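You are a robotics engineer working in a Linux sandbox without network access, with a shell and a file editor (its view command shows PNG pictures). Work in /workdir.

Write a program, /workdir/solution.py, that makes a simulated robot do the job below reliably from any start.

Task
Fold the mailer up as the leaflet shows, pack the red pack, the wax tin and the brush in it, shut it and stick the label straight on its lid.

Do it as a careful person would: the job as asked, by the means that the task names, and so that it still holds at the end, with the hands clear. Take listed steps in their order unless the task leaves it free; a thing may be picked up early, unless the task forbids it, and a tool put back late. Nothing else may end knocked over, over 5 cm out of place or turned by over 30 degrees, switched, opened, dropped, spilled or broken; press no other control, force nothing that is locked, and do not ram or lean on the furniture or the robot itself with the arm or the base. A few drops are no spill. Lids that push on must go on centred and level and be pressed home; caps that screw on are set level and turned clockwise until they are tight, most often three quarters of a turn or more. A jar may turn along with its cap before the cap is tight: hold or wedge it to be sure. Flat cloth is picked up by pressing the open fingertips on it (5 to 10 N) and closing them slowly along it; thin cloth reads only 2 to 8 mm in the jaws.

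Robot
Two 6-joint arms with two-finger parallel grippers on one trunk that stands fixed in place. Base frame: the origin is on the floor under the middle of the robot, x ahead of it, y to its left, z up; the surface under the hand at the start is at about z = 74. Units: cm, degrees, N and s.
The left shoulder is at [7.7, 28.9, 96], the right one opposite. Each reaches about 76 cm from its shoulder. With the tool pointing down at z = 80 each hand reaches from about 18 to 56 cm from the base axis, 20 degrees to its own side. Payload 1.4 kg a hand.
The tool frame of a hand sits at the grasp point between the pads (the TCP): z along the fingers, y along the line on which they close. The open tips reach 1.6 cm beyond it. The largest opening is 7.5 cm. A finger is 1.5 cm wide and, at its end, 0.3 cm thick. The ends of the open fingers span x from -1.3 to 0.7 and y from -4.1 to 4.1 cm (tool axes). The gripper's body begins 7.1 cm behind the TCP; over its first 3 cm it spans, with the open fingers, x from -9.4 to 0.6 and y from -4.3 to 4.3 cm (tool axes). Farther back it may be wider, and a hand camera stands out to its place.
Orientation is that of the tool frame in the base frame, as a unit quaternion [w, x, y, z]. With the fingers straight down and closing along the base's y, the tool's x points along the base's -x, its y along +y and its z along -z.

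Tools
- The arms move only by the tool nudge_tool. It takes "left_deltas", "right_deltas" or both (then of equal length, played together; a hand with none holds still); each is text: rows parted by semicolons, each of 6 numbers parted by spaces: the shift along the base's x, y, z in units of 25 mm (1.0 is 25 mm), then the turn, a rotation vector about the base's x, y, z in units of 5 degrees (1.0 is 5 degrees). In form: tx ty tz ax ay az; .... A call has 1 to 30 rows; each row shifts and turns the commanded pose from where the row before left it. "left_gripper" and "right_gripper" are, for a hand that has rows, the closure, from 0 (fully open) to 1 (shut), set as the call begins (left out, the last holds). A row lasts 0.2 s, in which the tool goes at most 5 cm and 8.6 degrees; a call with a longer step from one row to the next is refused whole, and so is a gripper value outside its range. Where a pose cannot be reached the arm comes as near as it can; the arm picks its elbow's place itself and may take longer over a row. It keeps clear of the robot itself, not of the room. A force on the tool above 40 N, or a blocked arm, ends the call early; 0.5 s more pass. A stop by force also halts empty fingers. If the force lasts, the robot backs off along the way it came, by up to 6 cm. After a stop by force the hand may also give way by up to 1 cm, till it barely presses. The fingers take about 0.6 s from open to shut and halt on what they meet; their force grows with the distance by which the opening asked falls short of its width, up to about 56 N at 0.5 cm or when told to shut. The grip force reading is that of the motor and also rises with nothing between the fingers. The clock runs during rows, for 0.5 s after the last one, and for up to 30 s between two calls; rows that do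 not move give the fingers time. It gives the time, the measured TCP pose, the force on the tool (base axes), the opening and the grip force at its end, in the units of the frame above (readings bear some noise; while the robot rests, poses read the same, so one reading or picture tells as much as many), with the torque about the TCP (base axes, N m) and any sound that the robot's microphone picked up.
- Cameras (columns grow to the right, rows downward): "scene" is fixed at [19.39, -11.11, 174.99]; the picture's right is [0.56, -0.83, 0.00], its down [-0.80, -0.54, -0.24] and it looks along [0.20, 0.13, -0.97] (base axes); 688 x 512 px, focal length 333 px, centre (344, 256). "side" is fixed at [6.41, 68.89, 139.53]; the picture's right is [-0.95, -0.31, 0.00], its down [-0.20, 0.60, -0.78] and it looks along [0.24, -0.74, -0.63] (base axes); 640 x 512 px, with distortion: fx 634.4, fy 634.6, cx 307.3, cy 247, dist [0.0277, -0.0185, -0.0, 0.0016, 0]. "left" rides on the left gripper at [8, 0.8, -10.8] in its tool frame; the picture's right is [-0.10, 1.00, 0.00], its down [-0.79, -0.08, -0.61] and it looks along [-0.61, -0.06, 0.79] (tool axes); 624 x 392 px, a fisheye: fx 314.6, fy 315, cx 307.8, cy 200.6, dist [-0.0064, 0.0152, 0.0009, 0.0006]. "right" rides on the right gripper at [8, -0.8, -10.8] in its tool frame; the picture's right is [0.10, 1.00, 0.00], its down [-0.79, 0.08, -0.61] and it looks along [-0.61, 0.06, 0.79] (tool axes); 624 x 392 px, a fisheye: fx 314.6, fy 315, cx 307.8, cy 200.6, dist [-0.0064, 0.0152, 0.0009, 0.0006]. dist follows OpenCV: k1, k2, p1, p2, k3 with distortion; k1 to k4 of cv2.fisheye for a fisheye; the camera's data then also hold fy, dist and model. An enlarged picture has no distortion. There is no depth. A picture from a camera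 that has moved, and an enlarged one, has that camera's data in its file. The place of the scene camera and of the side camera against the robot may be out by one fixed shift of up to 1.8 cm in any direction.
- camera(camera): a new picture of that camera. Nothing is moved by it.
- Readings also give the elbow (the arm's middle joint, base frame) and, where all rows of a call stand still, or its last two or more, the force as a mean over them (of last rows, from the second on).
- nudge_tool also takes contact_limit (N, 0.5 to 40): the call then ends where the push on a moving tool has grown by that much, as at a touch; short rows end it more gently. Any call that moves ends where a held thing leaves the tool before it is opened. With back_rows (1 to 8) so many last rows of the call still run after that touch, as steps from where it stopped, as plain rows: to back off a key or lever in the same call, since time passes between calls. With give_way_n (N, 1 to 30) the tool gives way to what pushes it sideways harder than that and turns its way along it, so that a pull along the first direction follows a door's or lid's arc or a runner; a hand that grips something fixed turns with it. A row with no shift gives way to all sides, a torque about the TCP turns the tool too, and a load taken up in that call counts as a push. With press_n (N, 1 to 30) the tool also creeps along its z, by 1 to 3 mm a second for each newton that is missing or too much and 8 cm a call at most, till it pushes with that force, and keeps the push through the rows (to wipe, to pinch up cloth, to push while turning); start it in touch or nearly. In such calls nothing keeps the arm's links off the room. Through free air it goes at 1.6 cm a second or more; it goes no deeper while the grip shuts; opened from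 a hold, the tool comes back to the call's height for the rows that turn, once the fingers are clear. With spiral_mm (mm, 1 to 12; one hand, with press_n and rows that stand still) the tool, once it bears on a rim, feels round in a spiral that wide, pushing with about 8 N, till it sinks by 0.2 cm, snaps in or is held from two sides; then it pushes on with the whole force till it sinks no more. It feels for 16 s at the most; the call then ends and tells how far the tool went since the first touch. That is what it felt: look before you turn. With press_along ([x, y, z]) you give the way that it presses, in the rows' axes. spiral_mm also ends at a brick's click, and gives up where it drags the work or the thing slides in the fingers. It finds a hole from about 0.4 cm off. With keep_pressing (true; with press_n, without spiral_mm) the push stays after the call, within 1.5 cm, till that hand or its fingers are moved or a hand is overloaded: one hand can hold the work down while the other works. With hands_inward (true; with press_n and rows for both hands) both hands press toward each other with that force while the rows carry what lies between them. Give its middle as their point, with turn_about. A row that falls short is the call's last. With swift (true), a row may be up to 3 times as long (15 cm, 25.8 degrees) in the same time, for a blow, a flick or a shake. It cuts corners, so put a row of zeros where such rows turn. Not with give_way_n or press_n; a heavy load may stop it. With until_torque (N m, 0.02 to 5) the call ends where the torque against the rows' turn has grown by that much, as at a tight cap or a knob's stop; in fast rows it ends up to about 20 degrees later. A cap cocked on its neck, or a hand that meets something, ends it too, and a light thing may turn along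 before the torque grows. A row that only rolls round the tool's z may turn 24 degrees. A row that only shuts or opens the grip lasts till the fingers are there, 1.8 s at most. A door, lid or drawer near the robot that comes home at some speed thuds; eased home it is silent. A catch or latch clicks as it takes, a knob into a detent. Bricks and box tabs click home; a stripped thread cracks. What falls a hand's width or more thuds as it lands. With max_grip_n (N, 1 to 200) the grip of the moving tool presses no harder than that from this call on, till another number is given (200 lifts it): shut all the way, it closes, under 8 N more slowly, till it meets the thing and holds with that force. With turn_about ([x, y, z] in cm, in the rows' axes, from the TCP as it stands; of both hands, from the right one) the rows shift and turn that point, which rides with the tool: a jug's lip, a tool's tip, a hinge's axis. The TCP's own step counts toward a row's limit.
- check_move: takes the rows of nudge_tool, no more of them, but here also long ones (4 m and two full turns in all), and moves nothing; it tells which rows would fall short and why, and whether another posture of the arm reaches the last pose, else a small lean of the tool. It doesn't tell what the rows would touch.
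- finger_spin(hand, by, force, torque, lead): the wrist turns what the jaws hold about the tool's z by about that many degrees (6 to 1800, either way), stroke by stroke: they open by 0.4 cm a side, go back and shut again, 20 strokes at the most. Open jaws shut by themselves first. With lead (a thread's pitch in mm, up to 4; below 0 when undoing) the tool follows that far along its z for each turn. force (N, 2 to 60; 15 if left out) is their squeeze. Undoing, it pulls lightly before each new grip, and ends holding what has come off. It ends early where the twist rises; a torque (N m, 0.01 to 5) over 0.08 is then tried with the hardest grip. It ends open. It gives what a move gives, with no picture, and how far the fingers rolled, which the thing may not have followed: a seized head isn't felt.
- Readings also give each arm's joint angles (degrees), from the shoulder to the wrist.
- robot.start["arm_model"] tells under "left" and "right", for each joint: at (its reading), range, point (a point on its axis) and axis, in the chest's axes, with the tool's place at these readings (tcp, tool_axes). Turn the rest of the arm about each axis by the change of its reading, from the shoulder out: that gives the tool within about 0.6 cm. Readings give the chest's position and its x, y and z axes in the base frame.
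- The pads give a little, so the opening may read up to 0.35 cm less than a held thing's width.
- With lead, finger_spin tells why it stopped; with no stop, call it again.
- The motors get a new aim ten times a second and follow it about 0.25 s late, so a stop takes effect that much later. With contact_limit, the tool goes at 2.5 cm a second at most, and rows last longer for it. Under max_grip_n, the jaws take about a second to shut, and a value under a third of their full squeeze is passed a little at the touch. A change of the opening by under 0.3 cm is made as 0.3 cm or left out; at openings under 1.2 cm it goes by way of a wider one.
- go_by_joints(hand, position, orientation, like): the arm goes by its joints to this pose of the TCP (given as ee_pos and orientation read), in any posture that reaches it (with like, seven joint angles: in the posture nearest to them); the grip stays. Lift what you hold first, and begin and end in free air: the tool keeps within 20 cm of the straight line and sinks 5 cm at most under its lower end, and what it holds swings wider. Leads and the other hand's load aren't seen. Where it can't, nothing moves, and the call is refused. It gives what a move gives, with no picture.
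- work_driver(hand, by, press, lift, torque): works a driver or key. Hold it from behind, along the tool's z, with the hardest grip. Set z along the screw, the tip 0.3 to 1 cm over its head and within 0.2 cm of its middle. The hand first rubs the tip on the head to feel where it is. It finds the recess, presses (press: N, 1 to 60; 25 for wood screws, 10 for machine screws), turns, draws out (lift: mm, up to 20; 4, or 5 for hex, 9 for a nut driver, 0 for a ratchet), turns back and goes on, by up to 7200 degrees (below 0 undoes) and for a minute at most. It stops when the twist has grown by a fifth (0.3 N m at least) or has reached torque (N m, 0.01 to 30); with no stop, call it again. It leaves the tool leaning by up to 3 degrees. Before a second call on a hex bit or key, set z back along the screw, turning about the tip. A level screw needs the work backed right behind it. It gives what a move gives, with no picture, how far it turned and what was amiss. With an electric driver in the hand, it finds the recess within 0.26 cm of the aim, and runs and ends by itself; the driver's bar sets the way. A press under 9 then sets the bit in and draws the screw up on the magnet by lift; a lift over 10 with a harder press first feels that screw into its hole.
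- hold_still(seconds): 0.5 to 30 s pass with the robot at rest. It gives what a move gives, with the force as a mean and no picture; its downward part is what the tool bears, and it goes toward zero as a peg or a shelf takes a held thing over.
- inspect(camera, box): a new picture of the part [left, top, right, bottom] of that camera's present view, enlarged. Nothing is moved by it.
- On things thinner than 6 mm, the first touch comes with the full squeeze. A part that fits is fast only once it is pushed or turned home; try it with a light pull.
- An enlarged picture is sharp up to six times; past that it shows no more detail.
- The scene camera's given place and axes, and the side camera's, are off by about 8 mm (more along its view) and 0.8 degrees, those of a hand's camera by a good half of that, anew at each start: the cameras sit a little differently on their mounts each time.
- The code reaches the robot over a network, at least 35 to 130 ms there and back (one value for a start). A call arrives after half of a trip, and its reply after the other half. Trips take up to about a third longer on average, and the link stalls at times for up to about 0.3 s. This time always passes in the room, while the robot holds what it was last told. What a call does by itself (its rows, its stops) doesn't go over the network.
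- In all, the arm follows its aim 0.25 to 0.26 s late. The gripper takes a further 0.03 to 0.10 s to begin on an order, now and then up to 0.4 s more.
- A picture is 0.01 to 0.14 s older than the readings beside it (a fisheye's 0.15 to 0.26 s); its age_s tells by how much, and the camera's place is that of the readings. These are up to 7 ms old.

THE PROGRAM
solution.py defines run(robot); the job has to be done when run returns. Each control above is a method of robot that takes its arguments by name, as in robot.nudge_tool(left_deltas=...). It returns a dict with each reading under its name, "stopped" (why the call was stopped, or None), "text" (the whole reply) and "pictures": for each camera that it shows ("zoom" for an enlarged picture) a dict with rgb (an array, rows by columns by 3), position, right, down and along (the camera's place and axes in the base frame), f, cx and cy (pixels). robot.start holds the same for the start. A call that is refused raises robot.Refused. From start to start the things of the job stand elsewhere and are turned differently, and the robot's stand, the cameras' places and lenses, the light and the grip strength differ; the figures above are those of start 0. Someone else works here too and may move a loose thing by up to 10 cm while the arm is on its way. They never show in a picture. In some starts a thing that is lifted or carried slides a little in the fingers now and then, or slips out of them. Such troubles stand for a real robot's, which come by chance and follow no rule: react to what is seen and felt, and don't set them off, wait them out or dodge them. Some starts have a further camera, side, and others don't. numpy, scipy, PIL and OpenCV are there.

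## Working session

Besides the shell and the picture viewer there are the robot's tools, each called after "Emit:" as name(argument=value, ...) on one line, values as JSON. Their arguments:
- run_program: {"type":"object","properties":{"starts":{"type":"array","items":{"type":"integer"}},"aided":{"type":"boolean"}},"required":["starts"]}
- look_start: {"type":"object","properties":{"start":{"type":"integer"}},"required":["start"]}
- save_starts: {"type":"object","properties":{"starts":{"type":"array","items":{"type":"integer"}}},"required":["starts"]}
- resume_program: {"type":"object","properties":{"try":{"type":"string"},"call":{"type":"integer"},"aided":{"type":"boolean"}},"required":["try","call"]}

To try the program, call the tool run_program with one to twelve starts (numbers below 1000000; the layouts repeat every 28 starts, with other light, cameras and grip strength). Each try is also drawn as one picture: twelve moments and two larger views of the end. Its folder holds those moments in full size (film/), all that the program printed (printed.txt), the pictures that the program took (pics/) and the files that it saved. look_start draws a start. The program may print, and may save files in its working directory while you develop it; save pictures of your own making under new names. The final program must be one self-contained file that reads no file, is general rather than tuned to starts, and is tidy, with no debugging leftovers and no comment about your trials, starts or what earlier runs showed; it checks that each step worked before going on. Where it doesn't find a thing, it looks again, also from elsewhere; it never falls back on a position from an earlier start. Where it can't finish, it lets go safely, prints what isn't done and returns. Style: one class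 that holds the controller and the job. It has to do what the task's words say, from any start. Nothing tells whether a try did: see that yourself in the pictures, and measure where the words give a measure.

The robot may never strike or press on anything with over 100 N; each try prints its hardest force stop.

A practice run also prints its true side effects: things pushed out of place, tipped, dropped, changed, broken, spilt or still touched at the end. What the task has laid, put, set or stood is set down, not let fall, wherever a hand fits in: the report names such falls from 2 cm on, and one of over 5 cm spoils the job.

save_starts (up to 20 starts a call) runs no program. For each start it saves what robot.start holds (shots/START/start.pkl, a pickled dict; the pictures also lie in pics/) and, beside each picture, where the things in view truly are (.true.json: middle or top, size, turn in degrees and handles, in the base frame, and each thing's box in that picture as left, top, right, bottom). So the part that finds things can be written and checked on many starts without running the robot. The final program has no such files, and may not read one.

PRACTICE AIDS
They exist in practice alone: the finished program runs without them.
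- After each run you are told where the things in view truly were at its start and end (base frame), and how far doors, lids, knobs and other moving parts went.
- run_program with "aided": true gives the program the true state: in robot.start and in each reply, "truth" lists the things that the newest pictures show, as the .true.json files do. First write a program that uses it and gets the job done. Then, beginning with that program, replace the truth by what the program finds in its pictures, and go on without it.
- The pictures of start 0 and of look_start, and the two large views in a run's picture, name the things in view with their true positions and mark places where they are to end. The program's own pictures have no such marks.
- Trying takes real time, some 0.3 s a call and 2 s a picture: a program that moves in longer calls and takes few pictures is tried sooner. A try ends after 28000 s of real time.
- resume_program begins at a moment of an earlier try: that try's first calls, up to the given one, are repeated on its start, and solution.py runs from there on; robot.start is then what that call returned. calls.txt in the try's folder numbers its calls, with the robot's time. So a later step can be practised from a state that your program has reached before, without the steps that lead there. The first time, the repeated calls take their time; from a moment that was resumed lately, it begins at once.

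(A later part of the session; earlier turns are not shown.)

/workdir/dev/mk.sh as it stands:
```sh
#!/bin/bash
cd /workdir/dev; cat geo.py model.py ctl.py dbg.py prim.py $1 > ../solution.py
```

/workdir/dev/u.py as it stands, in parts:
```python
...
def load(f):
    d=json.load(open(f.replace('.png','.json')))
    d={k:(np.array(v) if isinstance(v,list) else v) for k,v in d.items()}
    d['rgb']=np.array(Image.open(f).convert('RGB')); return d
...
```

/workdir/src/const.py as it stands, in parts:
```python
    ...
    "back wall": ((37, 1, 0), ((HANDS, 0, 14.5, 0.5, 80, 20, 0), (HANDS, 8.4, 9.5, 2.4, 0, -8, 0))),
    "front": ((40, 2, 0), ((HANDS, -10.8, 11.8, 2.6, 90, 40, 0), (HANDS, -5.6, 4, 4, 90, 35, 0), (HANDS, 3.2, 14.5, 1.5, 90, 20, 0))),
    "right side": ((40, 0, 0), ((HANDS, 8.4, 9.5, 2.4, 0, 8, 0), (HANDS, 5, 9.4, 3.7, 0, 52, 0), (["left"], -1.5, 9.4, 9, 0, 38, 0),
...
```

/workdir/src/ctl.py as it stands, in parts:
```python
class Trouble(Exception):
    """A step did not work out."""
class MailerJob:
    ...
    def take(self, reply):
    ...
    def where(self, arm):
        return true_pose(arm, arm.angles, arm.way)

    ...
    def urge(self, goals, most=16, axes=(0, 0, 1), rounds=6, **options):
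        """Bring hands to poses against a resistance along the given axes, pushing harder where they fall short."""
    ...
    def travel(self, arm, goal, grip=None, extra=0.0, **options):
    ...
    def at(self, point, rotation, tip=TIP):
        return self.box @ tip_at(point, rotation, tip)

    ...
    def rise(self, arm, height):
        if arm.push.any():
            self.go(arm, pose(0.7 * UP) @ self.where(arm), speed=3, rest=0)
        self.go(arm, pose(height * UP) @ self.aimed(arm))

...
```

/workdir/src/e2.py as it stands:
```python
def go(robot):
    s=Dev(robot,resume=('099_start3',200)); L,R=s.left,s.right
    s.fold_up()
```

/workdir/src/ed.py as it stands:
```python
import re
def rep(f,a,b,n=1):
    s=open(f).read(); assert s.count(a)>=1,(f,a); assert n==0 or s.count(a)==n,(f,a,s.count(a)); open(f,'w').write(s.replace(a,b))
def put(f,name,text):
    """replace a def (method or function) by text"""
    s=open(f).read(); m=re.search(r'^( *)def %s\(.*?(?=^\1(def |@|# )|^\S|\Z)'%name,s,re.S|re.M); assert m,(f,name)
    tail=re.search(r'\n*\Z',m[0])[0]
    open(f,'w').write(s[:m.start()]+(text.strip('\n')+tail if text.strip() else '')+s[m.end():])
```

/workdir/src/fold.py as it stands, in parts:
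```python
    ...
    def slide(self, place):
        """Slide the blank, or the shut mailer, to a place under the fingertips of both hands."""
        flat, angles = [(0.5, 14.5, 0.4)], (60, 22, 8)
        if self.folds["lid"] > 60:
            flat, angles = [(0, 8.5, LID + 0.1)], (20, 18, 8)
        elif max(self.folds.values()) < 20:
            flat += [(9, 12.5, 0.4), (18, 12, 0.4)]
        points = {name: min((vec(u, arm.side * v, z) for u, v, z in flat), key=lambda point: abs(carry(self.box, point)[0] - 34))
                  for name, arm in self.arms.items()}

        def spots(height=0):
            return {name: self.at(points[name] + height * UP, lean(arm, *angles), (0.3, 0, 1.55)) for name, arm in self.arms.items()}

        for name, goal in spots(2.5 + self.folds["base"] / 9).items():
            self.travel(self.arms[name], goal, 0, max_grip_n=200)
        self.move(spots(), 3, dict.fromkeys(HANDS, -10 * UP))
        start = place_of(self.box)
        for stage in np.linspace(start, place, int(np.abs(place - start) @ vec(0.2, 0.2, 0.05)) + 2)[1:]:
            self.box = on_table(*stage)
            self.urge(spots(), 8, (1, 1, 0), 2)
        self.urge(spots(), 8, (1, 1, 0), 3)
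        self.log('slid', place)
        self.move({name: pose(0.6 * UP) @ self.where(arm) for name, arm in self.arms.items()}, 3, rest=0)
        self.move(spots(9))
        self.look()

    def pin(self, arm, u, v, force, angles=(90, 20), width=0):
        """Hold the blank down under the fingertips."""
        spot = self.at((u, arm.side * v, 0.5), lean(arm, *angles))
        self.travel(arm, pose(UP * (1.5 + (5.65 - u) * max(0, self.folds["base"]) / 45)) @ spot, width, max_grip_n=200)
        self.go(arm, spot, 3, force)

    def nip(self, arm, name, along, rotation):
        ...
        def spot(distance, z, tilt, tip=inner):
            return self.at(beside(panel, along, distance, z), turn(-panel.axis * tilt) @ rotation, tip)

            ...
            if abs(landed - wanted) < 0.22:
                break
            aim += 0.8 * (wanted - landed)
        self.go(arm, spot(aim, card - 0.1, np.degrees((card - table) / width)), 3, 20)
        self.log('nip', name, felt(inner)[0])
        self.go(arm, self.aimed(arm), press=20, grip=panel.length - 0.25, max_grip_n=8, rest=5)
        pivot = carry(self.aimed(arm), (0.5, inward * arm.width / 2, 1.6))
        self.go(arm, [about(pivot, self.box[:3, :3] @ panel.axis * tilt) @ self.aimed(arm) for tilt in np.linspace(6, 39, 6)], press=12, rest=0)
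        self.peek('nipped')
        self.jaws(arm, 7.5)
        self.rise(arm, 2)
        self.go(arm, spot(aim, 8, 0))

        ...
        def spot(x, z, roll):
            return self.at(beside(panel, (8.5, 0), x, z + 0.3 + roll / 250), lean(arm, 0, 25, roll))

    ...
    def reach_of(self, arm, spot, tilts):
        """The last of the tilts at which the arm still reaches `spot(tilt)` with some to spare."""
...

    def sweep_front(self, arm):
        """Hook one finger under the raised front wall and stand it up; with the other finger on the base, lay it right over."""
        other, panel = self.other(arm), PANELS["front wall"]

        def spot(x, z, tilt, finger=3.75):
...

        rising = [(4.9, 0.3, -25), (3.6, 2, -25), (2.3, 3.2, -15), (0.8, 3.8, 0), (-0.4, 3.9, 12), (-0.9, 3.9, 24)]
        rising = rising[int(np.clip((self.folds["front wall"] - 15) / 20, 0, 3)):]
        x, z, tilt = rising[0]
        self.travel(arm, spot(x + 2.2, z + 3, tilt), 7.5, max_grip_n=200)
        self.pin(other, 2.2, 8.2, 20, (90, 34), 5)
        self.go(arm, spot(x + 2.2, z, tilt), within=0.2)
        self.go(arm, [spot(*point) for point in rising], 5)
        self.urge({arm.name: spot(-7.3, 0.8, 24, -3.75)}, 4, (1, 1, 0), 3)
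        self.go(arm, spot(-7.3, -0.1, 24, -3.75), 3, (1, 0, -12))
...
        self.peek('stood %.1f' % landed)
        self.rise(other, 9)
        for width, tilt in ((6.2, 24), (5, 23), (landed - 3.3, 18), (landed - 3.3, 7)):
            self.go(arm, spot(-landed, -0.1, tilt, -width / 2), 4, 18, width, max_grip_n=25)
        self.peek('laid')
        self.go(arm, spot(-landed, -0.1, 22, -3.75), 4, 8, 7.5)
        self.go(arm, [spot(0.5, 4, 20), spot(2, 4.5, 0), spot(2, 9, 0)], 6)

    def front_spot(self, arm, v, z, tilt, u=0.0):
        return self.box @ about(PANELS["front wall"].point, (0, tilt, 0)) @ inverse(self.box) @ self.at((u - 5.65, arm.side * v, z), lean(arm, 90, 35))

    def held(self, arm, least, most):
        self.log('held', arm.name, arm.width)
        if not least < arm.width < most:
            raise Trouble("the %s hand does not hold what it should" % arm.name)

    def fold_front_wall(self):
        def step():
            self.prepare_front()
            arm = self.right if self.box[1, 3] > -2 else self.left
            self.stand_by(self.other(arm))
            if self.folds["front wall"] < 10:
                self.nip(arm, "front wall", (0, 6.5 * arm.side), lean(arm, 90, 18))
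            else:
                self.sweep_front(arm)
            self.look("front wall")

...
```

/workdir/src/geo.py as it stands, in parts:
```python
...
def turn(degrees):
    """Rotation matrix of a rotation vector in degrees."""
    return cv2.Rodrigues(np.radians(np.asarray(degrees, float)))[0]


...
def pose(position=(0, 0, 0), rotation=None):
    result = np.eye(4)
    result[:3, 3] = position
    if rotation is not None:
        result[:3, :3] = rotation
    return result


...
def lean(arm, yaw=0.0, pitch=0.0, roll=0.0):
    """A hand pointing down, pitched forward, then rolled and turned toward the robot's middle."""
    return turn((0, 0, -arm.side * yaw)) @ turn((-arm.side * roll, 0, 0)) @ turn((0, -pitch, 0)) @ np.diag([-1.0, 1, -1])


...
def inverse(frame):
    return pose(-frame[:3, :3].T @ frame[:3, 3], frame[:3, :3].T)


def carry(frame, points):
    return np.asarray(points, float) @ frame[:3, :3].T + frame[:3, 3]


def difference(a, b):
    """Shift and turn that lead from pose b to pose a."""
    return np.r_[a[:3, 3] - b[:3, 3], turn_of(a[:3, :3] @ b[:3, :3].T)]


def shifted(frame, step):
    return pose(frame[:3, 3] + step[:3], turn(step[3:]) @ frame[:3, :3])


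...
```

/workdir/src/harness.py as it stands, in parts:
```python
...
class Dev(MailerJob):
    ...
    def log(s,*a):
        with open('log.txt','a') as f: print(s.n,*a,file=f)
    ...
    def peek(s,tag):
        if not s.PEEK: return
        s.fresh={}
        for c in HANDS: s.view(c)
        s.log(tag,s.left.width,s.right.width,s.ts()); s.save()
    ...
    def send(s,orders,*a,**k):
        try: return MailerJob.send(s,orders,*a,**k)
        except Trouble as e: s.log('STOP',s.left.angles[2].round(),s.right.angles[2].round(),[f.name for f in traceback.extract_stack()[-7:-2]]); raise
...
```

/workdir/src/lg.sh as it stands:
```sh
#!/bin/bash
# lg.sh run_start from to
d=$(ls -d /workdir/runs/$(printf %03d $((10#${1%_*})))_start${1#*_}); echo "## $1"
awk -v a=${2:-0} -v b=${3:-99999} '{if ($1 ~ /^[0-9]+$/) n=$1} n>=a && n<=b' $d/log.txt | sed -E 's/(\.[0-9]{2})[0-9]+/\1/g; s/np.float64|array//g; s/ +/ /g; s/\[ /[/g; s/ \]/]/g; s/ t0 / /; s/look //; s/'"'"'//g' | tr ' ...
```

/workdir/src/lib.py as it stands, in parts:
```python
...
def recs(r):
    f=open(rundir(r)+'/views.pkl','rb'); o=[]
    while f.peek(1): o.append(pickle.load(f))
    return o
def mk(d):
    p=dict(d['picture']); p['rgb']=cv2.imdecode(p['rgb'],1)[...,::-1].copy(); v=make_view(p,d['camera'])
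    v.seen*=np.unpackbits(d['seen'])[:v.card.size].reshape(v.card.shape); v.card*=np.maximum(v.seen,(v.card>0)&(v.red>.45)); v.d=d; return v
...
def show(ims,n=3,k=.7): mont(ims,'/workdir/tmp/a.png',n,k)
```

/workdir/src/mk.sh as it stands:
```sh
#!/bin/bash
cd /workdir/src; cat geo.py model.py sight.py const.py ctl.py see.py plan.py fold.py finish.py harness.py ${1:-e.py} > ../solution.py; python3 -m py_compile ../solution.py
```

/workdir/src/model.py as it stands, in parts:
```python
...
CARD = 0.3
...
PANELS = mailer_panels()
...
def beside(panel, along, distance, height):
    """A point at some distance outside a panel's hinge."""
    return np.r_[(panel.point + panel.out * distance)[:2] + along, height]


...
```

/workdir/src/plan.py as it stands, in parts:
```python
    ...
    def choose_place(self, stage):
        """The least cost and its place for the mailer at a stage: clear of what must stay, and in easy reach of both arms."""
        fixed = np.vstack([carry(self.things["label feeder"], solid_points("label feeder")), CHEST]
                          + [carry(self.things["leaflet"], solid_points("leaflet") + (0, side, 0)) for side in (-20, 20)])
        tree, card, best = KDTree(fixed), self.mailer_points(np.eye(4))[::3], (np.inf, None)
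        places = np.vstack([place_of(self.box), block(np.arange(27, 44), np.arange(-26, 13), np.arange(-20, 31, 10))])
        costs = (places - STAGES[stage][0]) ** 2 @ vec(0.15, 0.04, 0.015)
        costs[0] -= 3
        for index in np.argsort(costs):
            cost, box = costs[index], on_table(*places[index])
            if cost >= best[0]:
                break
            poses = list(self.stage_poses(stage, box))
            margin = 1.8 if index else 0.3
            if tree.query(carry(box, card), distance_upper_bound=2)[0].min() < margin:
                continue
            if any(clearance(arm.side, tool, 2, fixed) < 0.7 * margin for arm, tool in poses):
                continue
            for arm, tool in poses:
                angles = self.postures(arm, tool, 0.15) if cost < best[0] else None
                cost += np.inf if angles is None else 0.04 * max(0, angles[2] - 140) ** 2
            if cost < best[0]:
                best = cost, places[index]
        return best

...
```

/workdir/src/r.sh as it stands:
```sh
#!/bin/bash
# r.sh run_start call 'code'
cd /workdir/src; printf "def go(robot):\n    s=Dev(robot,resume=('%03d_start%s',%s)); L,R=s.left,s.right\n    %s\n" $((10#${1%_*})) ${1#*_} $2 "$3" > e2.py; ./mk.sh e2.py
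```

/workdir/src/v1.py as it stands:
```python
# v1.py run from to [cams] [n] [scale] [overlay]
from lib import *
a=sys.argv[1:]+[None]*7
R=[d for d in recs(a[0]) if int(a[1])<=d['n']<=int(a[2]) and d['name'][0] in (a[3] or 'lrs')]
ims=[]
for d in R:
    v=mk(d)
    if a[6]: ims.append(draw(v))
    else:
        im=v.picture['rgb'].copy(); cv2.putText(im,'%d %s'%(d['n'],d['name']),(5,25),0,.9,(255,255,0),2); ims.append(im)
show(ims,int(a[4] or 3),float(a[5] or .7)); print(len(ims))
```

```bash
cd /workdir/src && ./lg.sh 101_3
```

```text
## 101_3
207 touch -0.75 -0.57 0.19|208 nip front wall -0.46|212 nipped 0.0 5.88 [41.9 4.6 -1.2] t1 |219 [41.9 4.6 -1.2] FW=4|225 touch -1.0 -0.77 0.16|227 touch -1.17 -0.84 0.18|228 nip front wall -0.77|232 nipped 0.0 6.05 [42.2 4.6 -2.2] FW=10|239 [42.2 4.6 -2.2] |246 touch -0.5 -0.31 0.18|247 nip front wall -0.23|251 nipped 0.0 5.98 [42.1 4.5 -3.2] FW=49|258 [42.2 4.5 -3.2] FW=20|271 stood 7.4 5.04 7.46 [42.3 4.4 -3.2] FW=103|279 laid 5.04 4.23 [42.3 4.4 -2.2] FW=135 LFE=-2 RFE=-2|284 [42.3 4.3 -2.2] FW=76|297 stood 7.3 5.0 7.46 [42.3 4.3 -2.2] FW=105|305 laid 5.04 4.06 [42.4 4.3 -2.2] FW=136|310 [42.4 4.2 -2.2] FW=79| Trouble the front wall is not folded insist|
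```

```bash
cd /workdir/src && python3 v1.py 101_3 211 212 lr 2 1 >/dev/null; python3 - <<'E'
from lib import *
R=recs('101_3'); ims=[]
for d in R:
    if d['n'] in (212,232,270,271,278,279):
        im=mk(d).picture['rgb'].copy(); cv2.putText(im,'%d %s'%(d['n'],d['name']),(5,25),0,.9,(255,255,0),2); ims.append(im)
show(ims,2,1)
E
```

```text
(no output)
```

View /workdir/tmp/a.png

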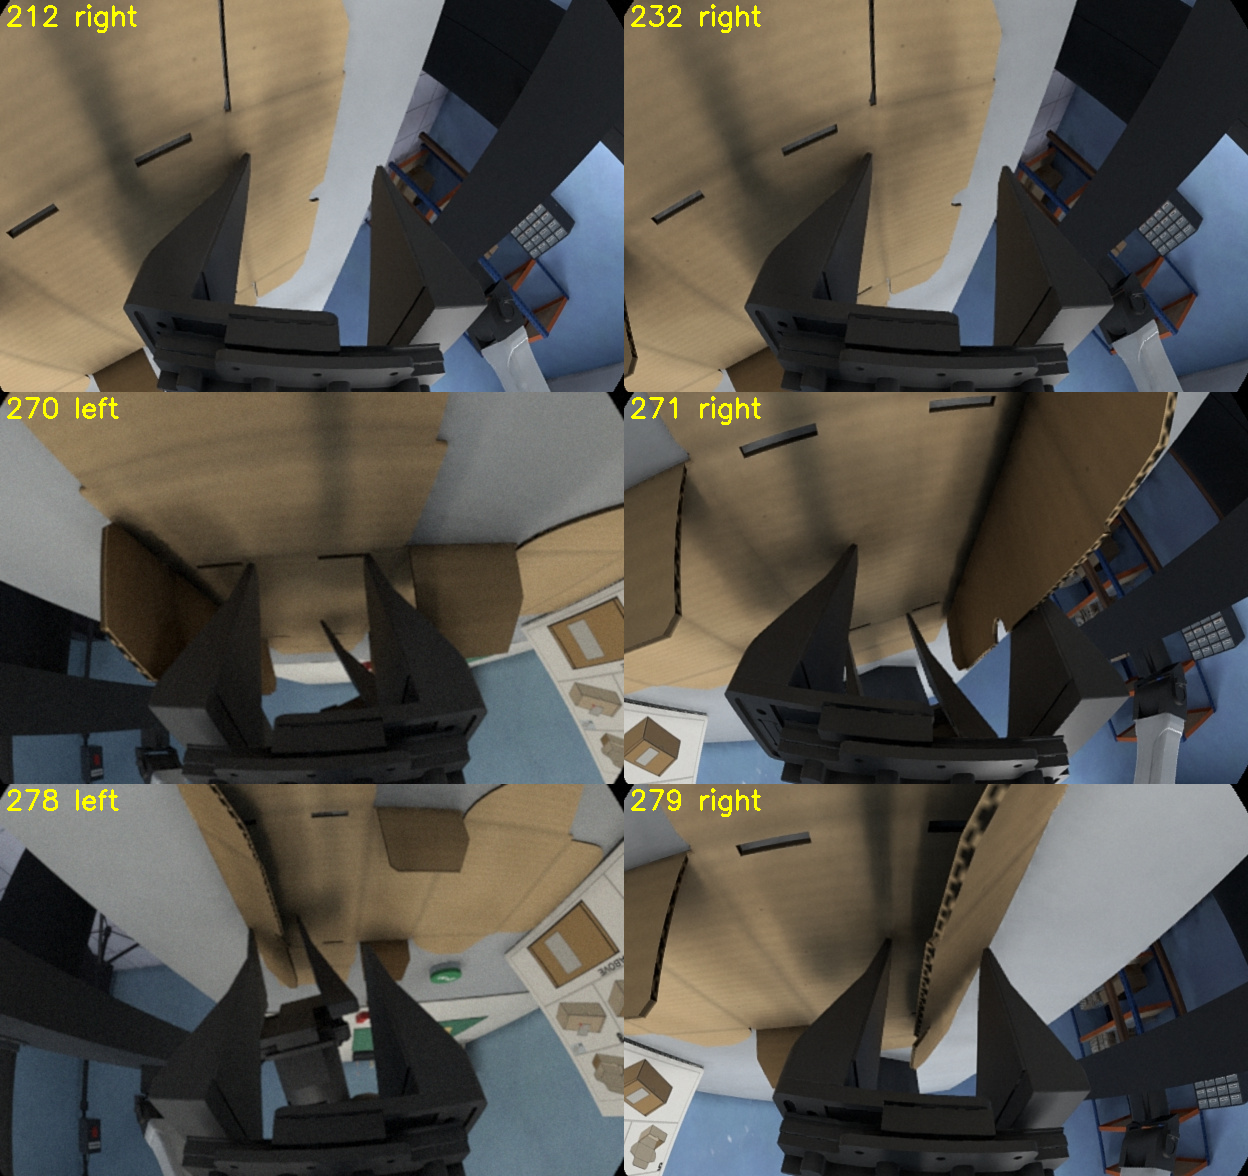

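```bash
cd /workdir/src && python3 - <<'E'
from ed import *
rep('fold.py','''        for width, tilt in ((6.2, 24), (5, 23), (landed - 3.3, 18), (landed - 3.3, 7)):
            self.go(arm, spot(-landed, -0.1, tilt, -width / 2), 4, 18, width, max_grip_n=25)
''','''        self.go(arm, spot(-landed, -0.1, 24, -3.75), 3, (4, 0, -16), rest=0)
        for width, tilt in ((6.2, 24), (5, 24), (4, 24), (landed - 4.4, 18)):
            self.urge({arm.name: spot(-landed, -0.1, tilt, -width / 2)}, 22, (1, 1, 1), 3, grip={arm.name: width}, max_grip_n=25)
            self.log(carry(inverse(self.box) @ self.where(arm), (0.5, arm.side * arm.width / 2, 1.6)), arm.push)
''')
rep('fold.py','self.folds["front wall"] < 10:','self.folds["front wall"] < 8:')
rep('fold.py','(4.9, 0.3, -25)','(4.9, 0.05, -25)')
rep('fold.py',"        self.peek('nipped')\n","")
E
./r.sh 101_3 239 's.fold_up()'
```

```text
(no output)
```

Emit:
resume_program(try="101_start3", call=239, aided=true)

```text
start 3: the program ran to its end; ended at 774 s after 222 calls; force stops 0; side effects: none; picture: runs/102_start3/film.png
truly, at the start (base frame, cm): mailer middle [42.1, 8.6, 74.2], turned -94.0 degrees; red pack middle [34.1, -25.9, 74.8], turned -70.0 degrees; mailer inside top [42.5, 8.6, 74.3], turned -94.0 degrees; wax tin middle [60.7, -16.7, 74.8], turned -27.0 degrees; brush middle [45.8, -23.2, 74.9], turned 109.0 degrees; label middle [43.4, 37.8, 81.5], turned -65.0 degrees; mailer front wall middle [33.3, 9.3, 74.2], turned to 0.0 degrees (shut 90.0, open 0.0); mailer left front ear middle [34.3, 21.2, 74.2], turned to -0.0 degrees (shut 90.0, open 0.0); mailer right inner wall middle [40.6, -11.2, 74.2], turned to 0.0 degrees (shut 90.0, open 0.0); mailer right front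 ear middle [32.5, -2.7, 74.2], turned to -0.0 degrees (shut 90.0, open 0.0); mailer right wall top middle [40.8, -7.8, 74.2], turned to 0.0 degrees (shut 90.0, open 0.0); mailer right outer wall middle [41.1, -4.3, 74.2], turned to -0.0 degrees (shut 90.0, open 0.0); mailer left outer wall middle [43.1, 21.6, 74.2], turned to -0.0 degrees (shut 90.0, open 0.0); mailer left wall top middle [43.3, 25.1, 74.2], turned to 0.0 degrees (shut 90.0, open 0.0); mailer left inner wall middle [43.6, 28.5, 74.2], turned to 0.0 degrees (shut 90.0, open 0.0); mailer right back ear middle [49.8, -4.0, 74.1], turned to 0.0 degrees (shut 90.0, open 0.0)
truly, at the end (base frame, cm): mailer middle [45.4, 5.5, 74.2], turned -89.0 degrees; red pack middle [51.1, -42.2, 74.8], turned -106.0 degrees; mailer inside top [45.8, 5.5, 74.3], turned -89.0 degrees; wax tin middle [60.7, -16.7, 74.8], turned -27.0 degrees; brush middle [52.9, -30.5, 74.9], turned 89.0 degrees; label middle [43.4, 37.8, 81.5], turned -65.0 degrees; mailer front wall middle [39.2, 5.4, 77.2], turned to 80.8 degrees (shut 90.0, open 0.0); mailer left front ear middle [39.0, 17.4, 77.1], turned to -1.3 degrees (shut 90.0, open 0.0); mailer right front ear middle [39.4, -6.6, 77.1], turned to -1.3 degrees (shut 90.0, open 0.0); mailer left outer wall middle [45.2, 18.5, 74.2], turned to -0.0 degrees (shut 90.0, open 0.0); mailer left wall top middle [45.1, 22.0, 74.2], turned to 0.2 degrees (shut 90.0, open 0.0); mailer left back ear middle [53.9, 15.0, 76.7], turned to 92.4 degrees (shut 90.0, open 0.0); mailer left inner wall middle [45.1, 25.4, 74.2], turned to -0.0 degrees (shut 90.0, open 0.0); mailer right outer wall middle [45.6, -7.5, 74.2], turned to -0.0 degrees (shut 90.0, open 0.0); mailer right wall top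 middle [45.6, -11.0, 74.2], turned to 0.2 degrees (shut 90.0, open 0.0); mailer back wall middle [54.2, 5.7, 74.2], turned to -0.0 degrees (shut 90.0, open 0.0)
truly, parts that move: mailer front wall turns from 90 (shut) to 0 (open) degrees: 0 at the start, 0 to 139.2 on the way, 80.8 at the end; mailer left front ear turns from 90 (shut) to 0 (open) degrees: -0 at the start, -6.4 to -0 on the way, -1.3 at the end; mailer right inner wall turns from 90 (shut) to 0 (open) degrees: 0 at the start, -0.1 to 0 on the way, -0.1 at the end; mailer right front ear turns from 90 (shut) to 0 (open) degrees: -0 at the start, -6.4 to 0.2 on the way, -1.3 at the end; mailer right wall top turns from 90 (shut) to 0 (open) degrees: 0 at the start, 0 to 0.3 on the way, 0.2 at the end; mailer right outer wall turns from 90 (shut) to 0 (open) degrees: -0 at the start, -0 to 0.3 on the way, -0 at the end; mailer left outer wall turns from 90 (shut) to 0 (open) degrees: -0 at the start, -0 to 0.4 on the way, -0 at the end; mailer left wall top turns from 90 (shut) to 0 (open) degrees: 0 at the start, 0 to 0.2 on the way, 0.2 at the end
FAILED Trouble('the front wall is not folded') [('go', 1889), ('fold_up', 1586), ('fold_front_wall', 1389), ('insist', 1869), ('insist', 1208)]
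{'nudge_tool': 629.2, 'camera': 43.6, 'inspect': 6.8, 'tr': 1} 24
```

```bash
cd /workdir/src && ./lg.sh 102_3
```

```text
## 102_3
252 stood 3.5 4.97 7.49 [42.7 4.4 0.8] FW=60|256 [-2.22 -3.25 -0.02] [4. -0.13 -16.]|259 [-2.37 -3.22 0.31] [6.4 1.08 -16.85]|262 [-1.18 -2.61 0.78] [2.08 -0.29 -20.37]|265 [-1. -2.8 0.73] [8.08 -1.6 -22.]|267 laid 4.97 4.3 [47.5 4.3 -1.2] FW=48|272 [47.3 3.3 0.8] FW=40|280 slid [41. 5. 0.]|285 [42.8 5.1 -0.2] |298 stood 7.3 4.97 7.46 [42.8 5.1 -0.2] FW=104|303 [1.55 -2.94 -0.1] [4.52 -0.22 -15.22]|304 [1.44 -2.98 -0.07] [4.52 -0.22 -15.22]|307 [1.48 -3.13 -0.05] [7.14 -0.08 -14.02]|310 [1.84 -3.36 0.3] [6.17 1.97 -14.65]|312 laid 5.0 3.01 [45.3 4.9 1.8] FW=139 LFE=-6 RFE=-6|317 [45.8 4.9 1.8] FW=81 LFE=-0 RFE=-0|326 slid [41. 5. 0.]|331 [42.8 5. 0.8] |339 slid [41. 5. 0.]|344 [42.4 5. -0.2] |354 stood 7.1 5.04 7.46 [42.5 5. -0.2] FW=105|360 [1.55 -3.43 -0.05] [3.42 2.23 -14.44]|363 [1.42 -3.31 -0.01] [3.97 4.04 -13.32]|365 [1.58 -2.88 0.03] [4.74 4.1 -12.78]|368 [2.02 -2.42 0.07] [1.99 1.25 -12.01]|370 laid 5.0 2.8 [46.7 6. 1.8] FW=116|375 [46. 5.4 1.8] FW=81|383 slid [41. 5. 0.]|388 [42.8 5.2 -1.2] |398 stood 7.0 4.97 7.38 [42.8 5.2 -1.2] FW=104|404 [1.26 -3.39 0.01] [4.08 2.13 -14.24]|407 [1.42 -3.18 0.06] [4.94 3.83 -13.07]|410 [1.62 -2.76 0.02] [3.62 2.91 -12.22]|411 [1.09 -2.76 0.1] [3.62 2.91 -12.22]|413 laid 4.97 2.52 [46.1 5.7 0.8] FW=131|418 [46.4 5.7 0.8] FW=81|427 slid [41. 5. 0.]|432 [42.4 5.4 -0.2] |442 stood 7.2 5.0 7.46 [42.5 5.4 -0.2] FW=106|448 [1.65 -3.38 -0.04] [3.6 2.07 -14.44]|451 [1.42 -3.29 0.] [4.04 3.58 -13.39]|453 [1.26 -3.01 0.02] [4.87 3.63 -12.97]|454 [1.41 -2.8 0.09] [4.87 3.63 -12.97]|456 laid 5.0 2.8 [45.7 5.8 0.8] FW=134|461 [46.1 5.7 0.8] FW=81| Trouble the front wall is not folded insist|
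```

```bash
cd /workdir/src && python3 - <<'E'
from ed import *
put('fold.py','sweep_front','''
    def sweep_front(self, arm):
        """Hook one finger under the raised front wall and stand it up; with the other finger on the base, lay it right over."""
        other, panel = self.other(arm), PANELS["front wall"]

        def spot(x, z, tilt, finger=3.75):
            return self.at(beside(panel, (0, 3 * arm.side), x, z + CARD), turn((0, tilt, 0)) @ lean(arm, 90, 28), (0.5, -arm.side * finger, 1.6))

        rising = [(4.9, 0.05, -25), (3.6, 2, -25), (2.3, 3.2, -20), (0.8, 3.9, -10), (-0.5, 4.2, 0)]
        rising = rising[int(np.clip((self.folds["front wall"] - 15) / 20, 0, 3)):]
        x, z, tilt = rising[0]
        self.travel(arm, spot(x + 2.2, z + 3, tilt), 7.5, max_grip_n=200)
        self.pin(other, 2.7, 8, 22, (90, 34), 4.2)
        self.go(arm, spot(x + 2.2, z, tilt), within=0.2)
        self.go(arm, [spot(*point) for point in rising], 5, (2, 0, 0), rest=0)
        self.urge({arm.name: spot(*rising[-1])}, 7, (1, 1, 0), 3)
        top = self.reach_of(arm, lambda tilt: spot(-7.3, 0, tilt, -3.75), range(22, 35, 3))
        self.urge({arm.name: spot(-7.3, 0.8, top, -3.75)}, 7, (1, 1, 0), 3)
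        self.go(arm, spot(-7.3, -0.1, top, -3.75), 3, (3, 0, -24))
        landed = carry(inverse(self.box) @ self.where(arm), (0.5, arm.side * 3.75, 1.6))[0] + 5.65
        self.peek('stood %.1f %d' % (landed, top))
        if landed < 6.4:
            raise Trouble("the front wall did not give way")
        self.go(arm, spot(-landed, -0.1, top, -3), 2, (5, 0, -24), 6, max_grip_n=25)
        self.peek('a')
        self.rise(other, 9)
        for width, tilt, push in ((5, top, 5), (4, top - 3, 4), (landed - 4, 18, 3), (landed - 4, 6, 2)):
            self.go(arm, spot(-landed, -0.1, tilt, -width / 2), 2, (push, 0, -24), width)
            self.peek(carry(inverse(self.box) @ self.where(arm), (0.5, arm.side * arm.width / 2, 1.6)))
        self.go(arm, spot(-landed, -0.1, 22, -3.75), 4, 10, 7.5)
        self.go(arm, [spot(0.5, 4, 20), spot(2, 4.5, 0), spot(2, 9, 0)], 6)
''')
rep('fold.py','''        for stage in np.linspace(start, place, int(''','''        place = place + np.clip(place - start, (-1.3, -1.3, 0), (0, 1.3, 0))
        for stage in np.linspace(start, place, int(''')
rep('plan.py','costs[0] -= 3','costs[0] -= 2')
rep('plan.py','angles[2] - 140','angles[2] - 144')
rep('const.py','"front": ((40, 2, 0)','"front": ((39, 2, 0)')
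rep('harness.py','MAXT=5','MAXT=3')
E
./r.sh 101_3 239 's.fold_up()'
```

```text
(no output)
```

Emit:
resume_program(try="101_start3", call=239, aided=true)

```text
start 3: the program ran to its end; ended at 1067 s after 402 calls; force stops 0; side effects: so mailer left front ear is still touched; so mailer left back ear is still touched; picture: runs/103_start3/film.png
truly, at the start (base frame, cm): mailer middle [42.1, 8.6, 74.2], turned -94.0 degrees; red pack middle [34.1, -25.9, 74.8], turned -70.0 degrees; mailer inside top [42.5, 8.6, 74.3], turned -94.0 degrees; wax tin middle [60.7, -16.7, 74.8], turned -27.0 degrees; brush middle [45.8, -23.2, 74.9], turned 109.0 degrees; label middle [43.4, 37.8, 81.5], turned -65.0 degrees; mailer front wall middle [33.3, 9.3, 74.2], turned to 0.0 degrees (shut 90.0, open 0.0); mailer left front ear middle [34.3, 21.2, 74.2], turned to -0.0 degrees (shut 90.0, open 0.0); mailer right inner wall middle [40.6, -11.2, 74.2], turned to 0.0 degrees (shut 90.0, open 0.0); mailer right front ear middle [32.5, -2.7, 74.2], turned to -0.0 degrees (shut 90.0, open 0.0); mailer right wall top middle [40.8, -7.8, 74.2], turned to 0.0 degrees (shut 90.0, open 0.0); mailer right outer wall middle [41.1, -4.3, 74.2], turned to -0.0 degrees (shut 90.0, open 0.0); mailer left outer wall middle [43.1, 21.6, 74.2], turned to -0.0 degrees (shut 90.0, open 0.0); mailer left wall top middle [43.3, 25.1, 74.2], turned to 0.0 degrees (shut 90.0, open 0.0); mailer left inner wall middle [43.6, 28.5, 74.2], turned to 0.0 degrees (shut 90.0, open 0.0); mailer right back ear middle [49.8, -4.0, 74.1], turned to 0.0 degrees (shut 90.0, open 0.0)
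truly, at the end (base frame, cm): mailer middle [39.0, 3.4, 74.2], turned -92.0 degrees; red pack middle [51.1, -42.2, 74.8], turned -106.0 degrees; mailer inside top [39.4, 3.4, 74.3], turned -92.0 degrees; wax tin middle [60.7, -16.7, 74.8], turned -27.0 degrees; brush middle [52.9, -30.5, 74.9], turned 89.0 degrees; label middle [43.4, 37.8, 81.5], turned -65.0 degrees; mailer left front ear middle [35.7, 13.1, 77.5], turned to 86.5 degrees (shut 90.0, open 0.0); mailer left back ear middle [42.6, 12.9, 77.3], turned to 87.2 degrees (shut 90.0, open 0.0); mailer left outer wall middle [39.4, 16.4, 74.2], turned to 0.7 degrees (shut 90.0, open 0.0); mailer left wall top middle [39.4, 19.9, 74.2], turned to 0.8 degrees (shut 90.0, open 0.0); mailer left inner wall middle [39.5, 23.3, 74.3], turned to 0.3 degrees (shut 90.0, open 0.0); mailer left lid wing middle [45.7, 14.2, 86.0], turned to 0.0 degrees (shut 90.0, open 0.0); mailer front wall middle [32.9, 3.6, 77.3], turned to 82.8 degrees (shut 90.0, open 0.0); mailer back wall middle [44.8, 3.2, 77.3], turned to 86.3 degrees (shut 90.0, open 0.0); mailer right lid wing middle [45.1, -7.8, 86.0], turned to 0.1 degrees (shut 90.0, open 0.0); mailer right wall top middle [38.6, -10.3, 79.5], turned to 40.4 degrees (shut 90.0, open 0.0)
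truly, parts that move: mailer front wall turns from 90 (shut) to 0 (open) degrees: 0 at the start, 0 to 148.4 on the way, 82.8 at the end; mailer left front ear turns from 90 (shut) to 0 (open) degrees: -0 at the start, -28 to 172 on the way, 86.5 at the end; mailer right inner wall turns from 90 (shut) to 0 (open) degrees: 0 at the start, 0 to 118.7 on the way, 71 at the end; mailer right front ear turns from 90 (shut) to 0 (open) degrees: -0 at the start, -28 to 172 on the way, 87.7 at the end; mailer right wall top turns from 90 (shut) to 0 (open) degrees: 0 at the start, 0 to 77.8 on the way, 40.4 at the end; mailer right outer wall turns from 90 (shut) to 0 (open) degrees: -0 at the start, -0 to 90.6 on the way, 51.8 at the end; mailer left outer wall turns from 90 (shut) to 0 (open) degrees: -0 at the start, -0 to 7.7 on the way, 0.7 at the end; mailer left wall top turns from 90 (shut) to 0 (open) degrees: 0 at the start, 0 to 0.8 on the way, 0.8 at the end
FAILED Trouble('the right side is not locked') [('go', 1894), ('fold_up', 1596), ('fold_side', 1544)]
{'nudge_tool': 1646.0, 'camera': 83.4, 'inspect': 10.0, 'tr': 3} 32
```

```bash
cd /workdir/src && ./lg.sh 103_3
```

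```text
## 103_3
254 stood 7.6 34 4.2 7.35 [42.6 4.5 -0.2] FW=108|257 a 4.2 6.05 [42.6 4.5 -0.2] FW=120|262 [1.97 -3.34 -0.28] 4.2 4.9 [42.6 4.5 -0.2] FW=134|265 [1.7 -3.6 -0.21] 4.2 4.06 [42.6 4.5 -0.2] FW=142 LFE=-15 RFE=-15|268 [0.53 -3.75 -0.13] 4.2 3.64 [42.6 4.5 -0.2] FW=144 LFE=-20 RFE=-20|271 [-0.42 -3.85 -0.15] 4.2 3.64 [42.6 4.5 -0.2] FW=142 LFE=-17 RFE=-17|276 [42.6 4.4 -0.2] FW=84 LFE=-6 RFE=-6|288 stood 7.5 31 4.2 7.35 [42.6 4.3 -0.2] FW=110|291 a 4.2 5.84 [42.6 4.3 -0.2] FW=125|296 [1.87 -3.21 -0.31] 4.2 4.9 [42.6 4.3 -0.2] FW=139 LFE=-10 RFE=-10|299 [1.54 -3.51 -0.19] 4.2 4.09 [42.6 4.3 -0.2] FW=146 LFE=-25 RFE=-25|302 [0.36 -3.62 -0.12] 4.2 3.5 [42.6 4.3 -0.2] FW=148 LFE=-28 RFE=-28|305 [-0.91 -3.72 -0.15] 4.2 3.46 [42.6 4.3 -0.2] FW=144 LFE=-24 RFE=-24|310 [42.6 4.2 -0.2] FW=87 LFE=-11 RFE=-11|314 held right 0.24|319 held left 0.94|327 [43.2 3.7 -2.2] FW=78 LFE=98|337 slid [38.7 4.34 0.]|342 [40.4 4.3 0.8] |346 held left 0.24|351 held right 0.98| Trouble right hand out of reach, approached as far as the arm can row 1 (row 1: the arm cant take that pose send|352 STOP 138.0 127.0 [insist, insist, step, jaws, move]|363 [40.7 5.7 -0.2] RFE=100|369 [40.7 5.7 -0.2] | Trouble right hand out of reach, approached as far as the arm can row 1 (row 1: the arm cant take that pose send|372 STOP 118.0 19.0 [square_up, crease_back, take_ear, travel, play]|378 level -0.21|378 held right 0.21|381 top 0.0 0.21 [40. 5.4 -3.2] BW=55 RBE=87|389 [40.3 5.4 -2.2] BW=20|395 level 24.71|395 held right 0.21|398 top 0.0 0.21 [40. 5.3 -3.2] |406 [40.4 5.3 -1.2] BW=33|412 level 39.0|412 held right 0.21|418 [40. 5.2 -3.2] BW=86|422 held left 0.21|430 [40.1 5.2 -3.2] FW=80 LBE=91 LFE=91|446 curled 0.21 0.0 [39.8 5.3 -4.2] LFE=93 RBE=94 RFE=94 RIW=59 ROW=90 RWT=71|463 rolled 0.21 0.88 [39.6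 4.5 -4.2] LFE=91 RBE=90 RFE=90 RIW=118 RWT=62|463 held right 0.88|473 pressed 0.21 0.91 [39.6 4.5 -4.2] |480 [39.7 4.5 -3.2] RFE=88 RIW=71 ROW=52 RWT=40 s0.84 RWT?81/40|495 curled 0.21 0.0 [39.9 5.1 -2.2] RIW=78 ROW=43 RWT=42|512 rolled 0.21 0.91 [39.5 3.9 -3.2] FW=82 LBE=88 LFE=87 RFE=90 RIW=115 ROW=90 RWT=65|512 held right 0.91|521 pressed 0.21 0.91 [39.5 3.9 -3.2] |528 [39.7 3.8 -2.2] RFE=88 RIW=71 ROW=52 RWT=40 s0.82 RWT?81/40|545 curled 0.21 0.0 [39.9 4.9 -1.2] RFE=85 RIW=78 ROW=44|567 rolled 0.21 0.91 [39.7 3.6 -2.2] RFE=90 RIW=114 ROW=90 RWT=65|567 held right 0.91|576 pressed 0.21 0.91 [39.7 3.6 -2.2] |583 [39.7 3.7 -2.2] RFE=88 RIW=71 ROW=52 RWT=40 RWT?81/40|601 curled 0.21 0.0 [40. 5. -1.2] RFE=84 RIW=78 ROW=43|623 rolled 0.21 0.88 [39.7 3.6 -1.2] RFE=90 RIW=118 ROW=90 RWT=62|623 held right 0.88|634 pressed 0.21 0.91 [39.7 3.7 -1.2] RIW=116 RWT=64|641 [39.7 3.7 -2.2] RFE=88 RIW=71 ROW=52 RWT=40 s0.84 RWT?81/40| Trouble the right side is not locked fold_up|
```

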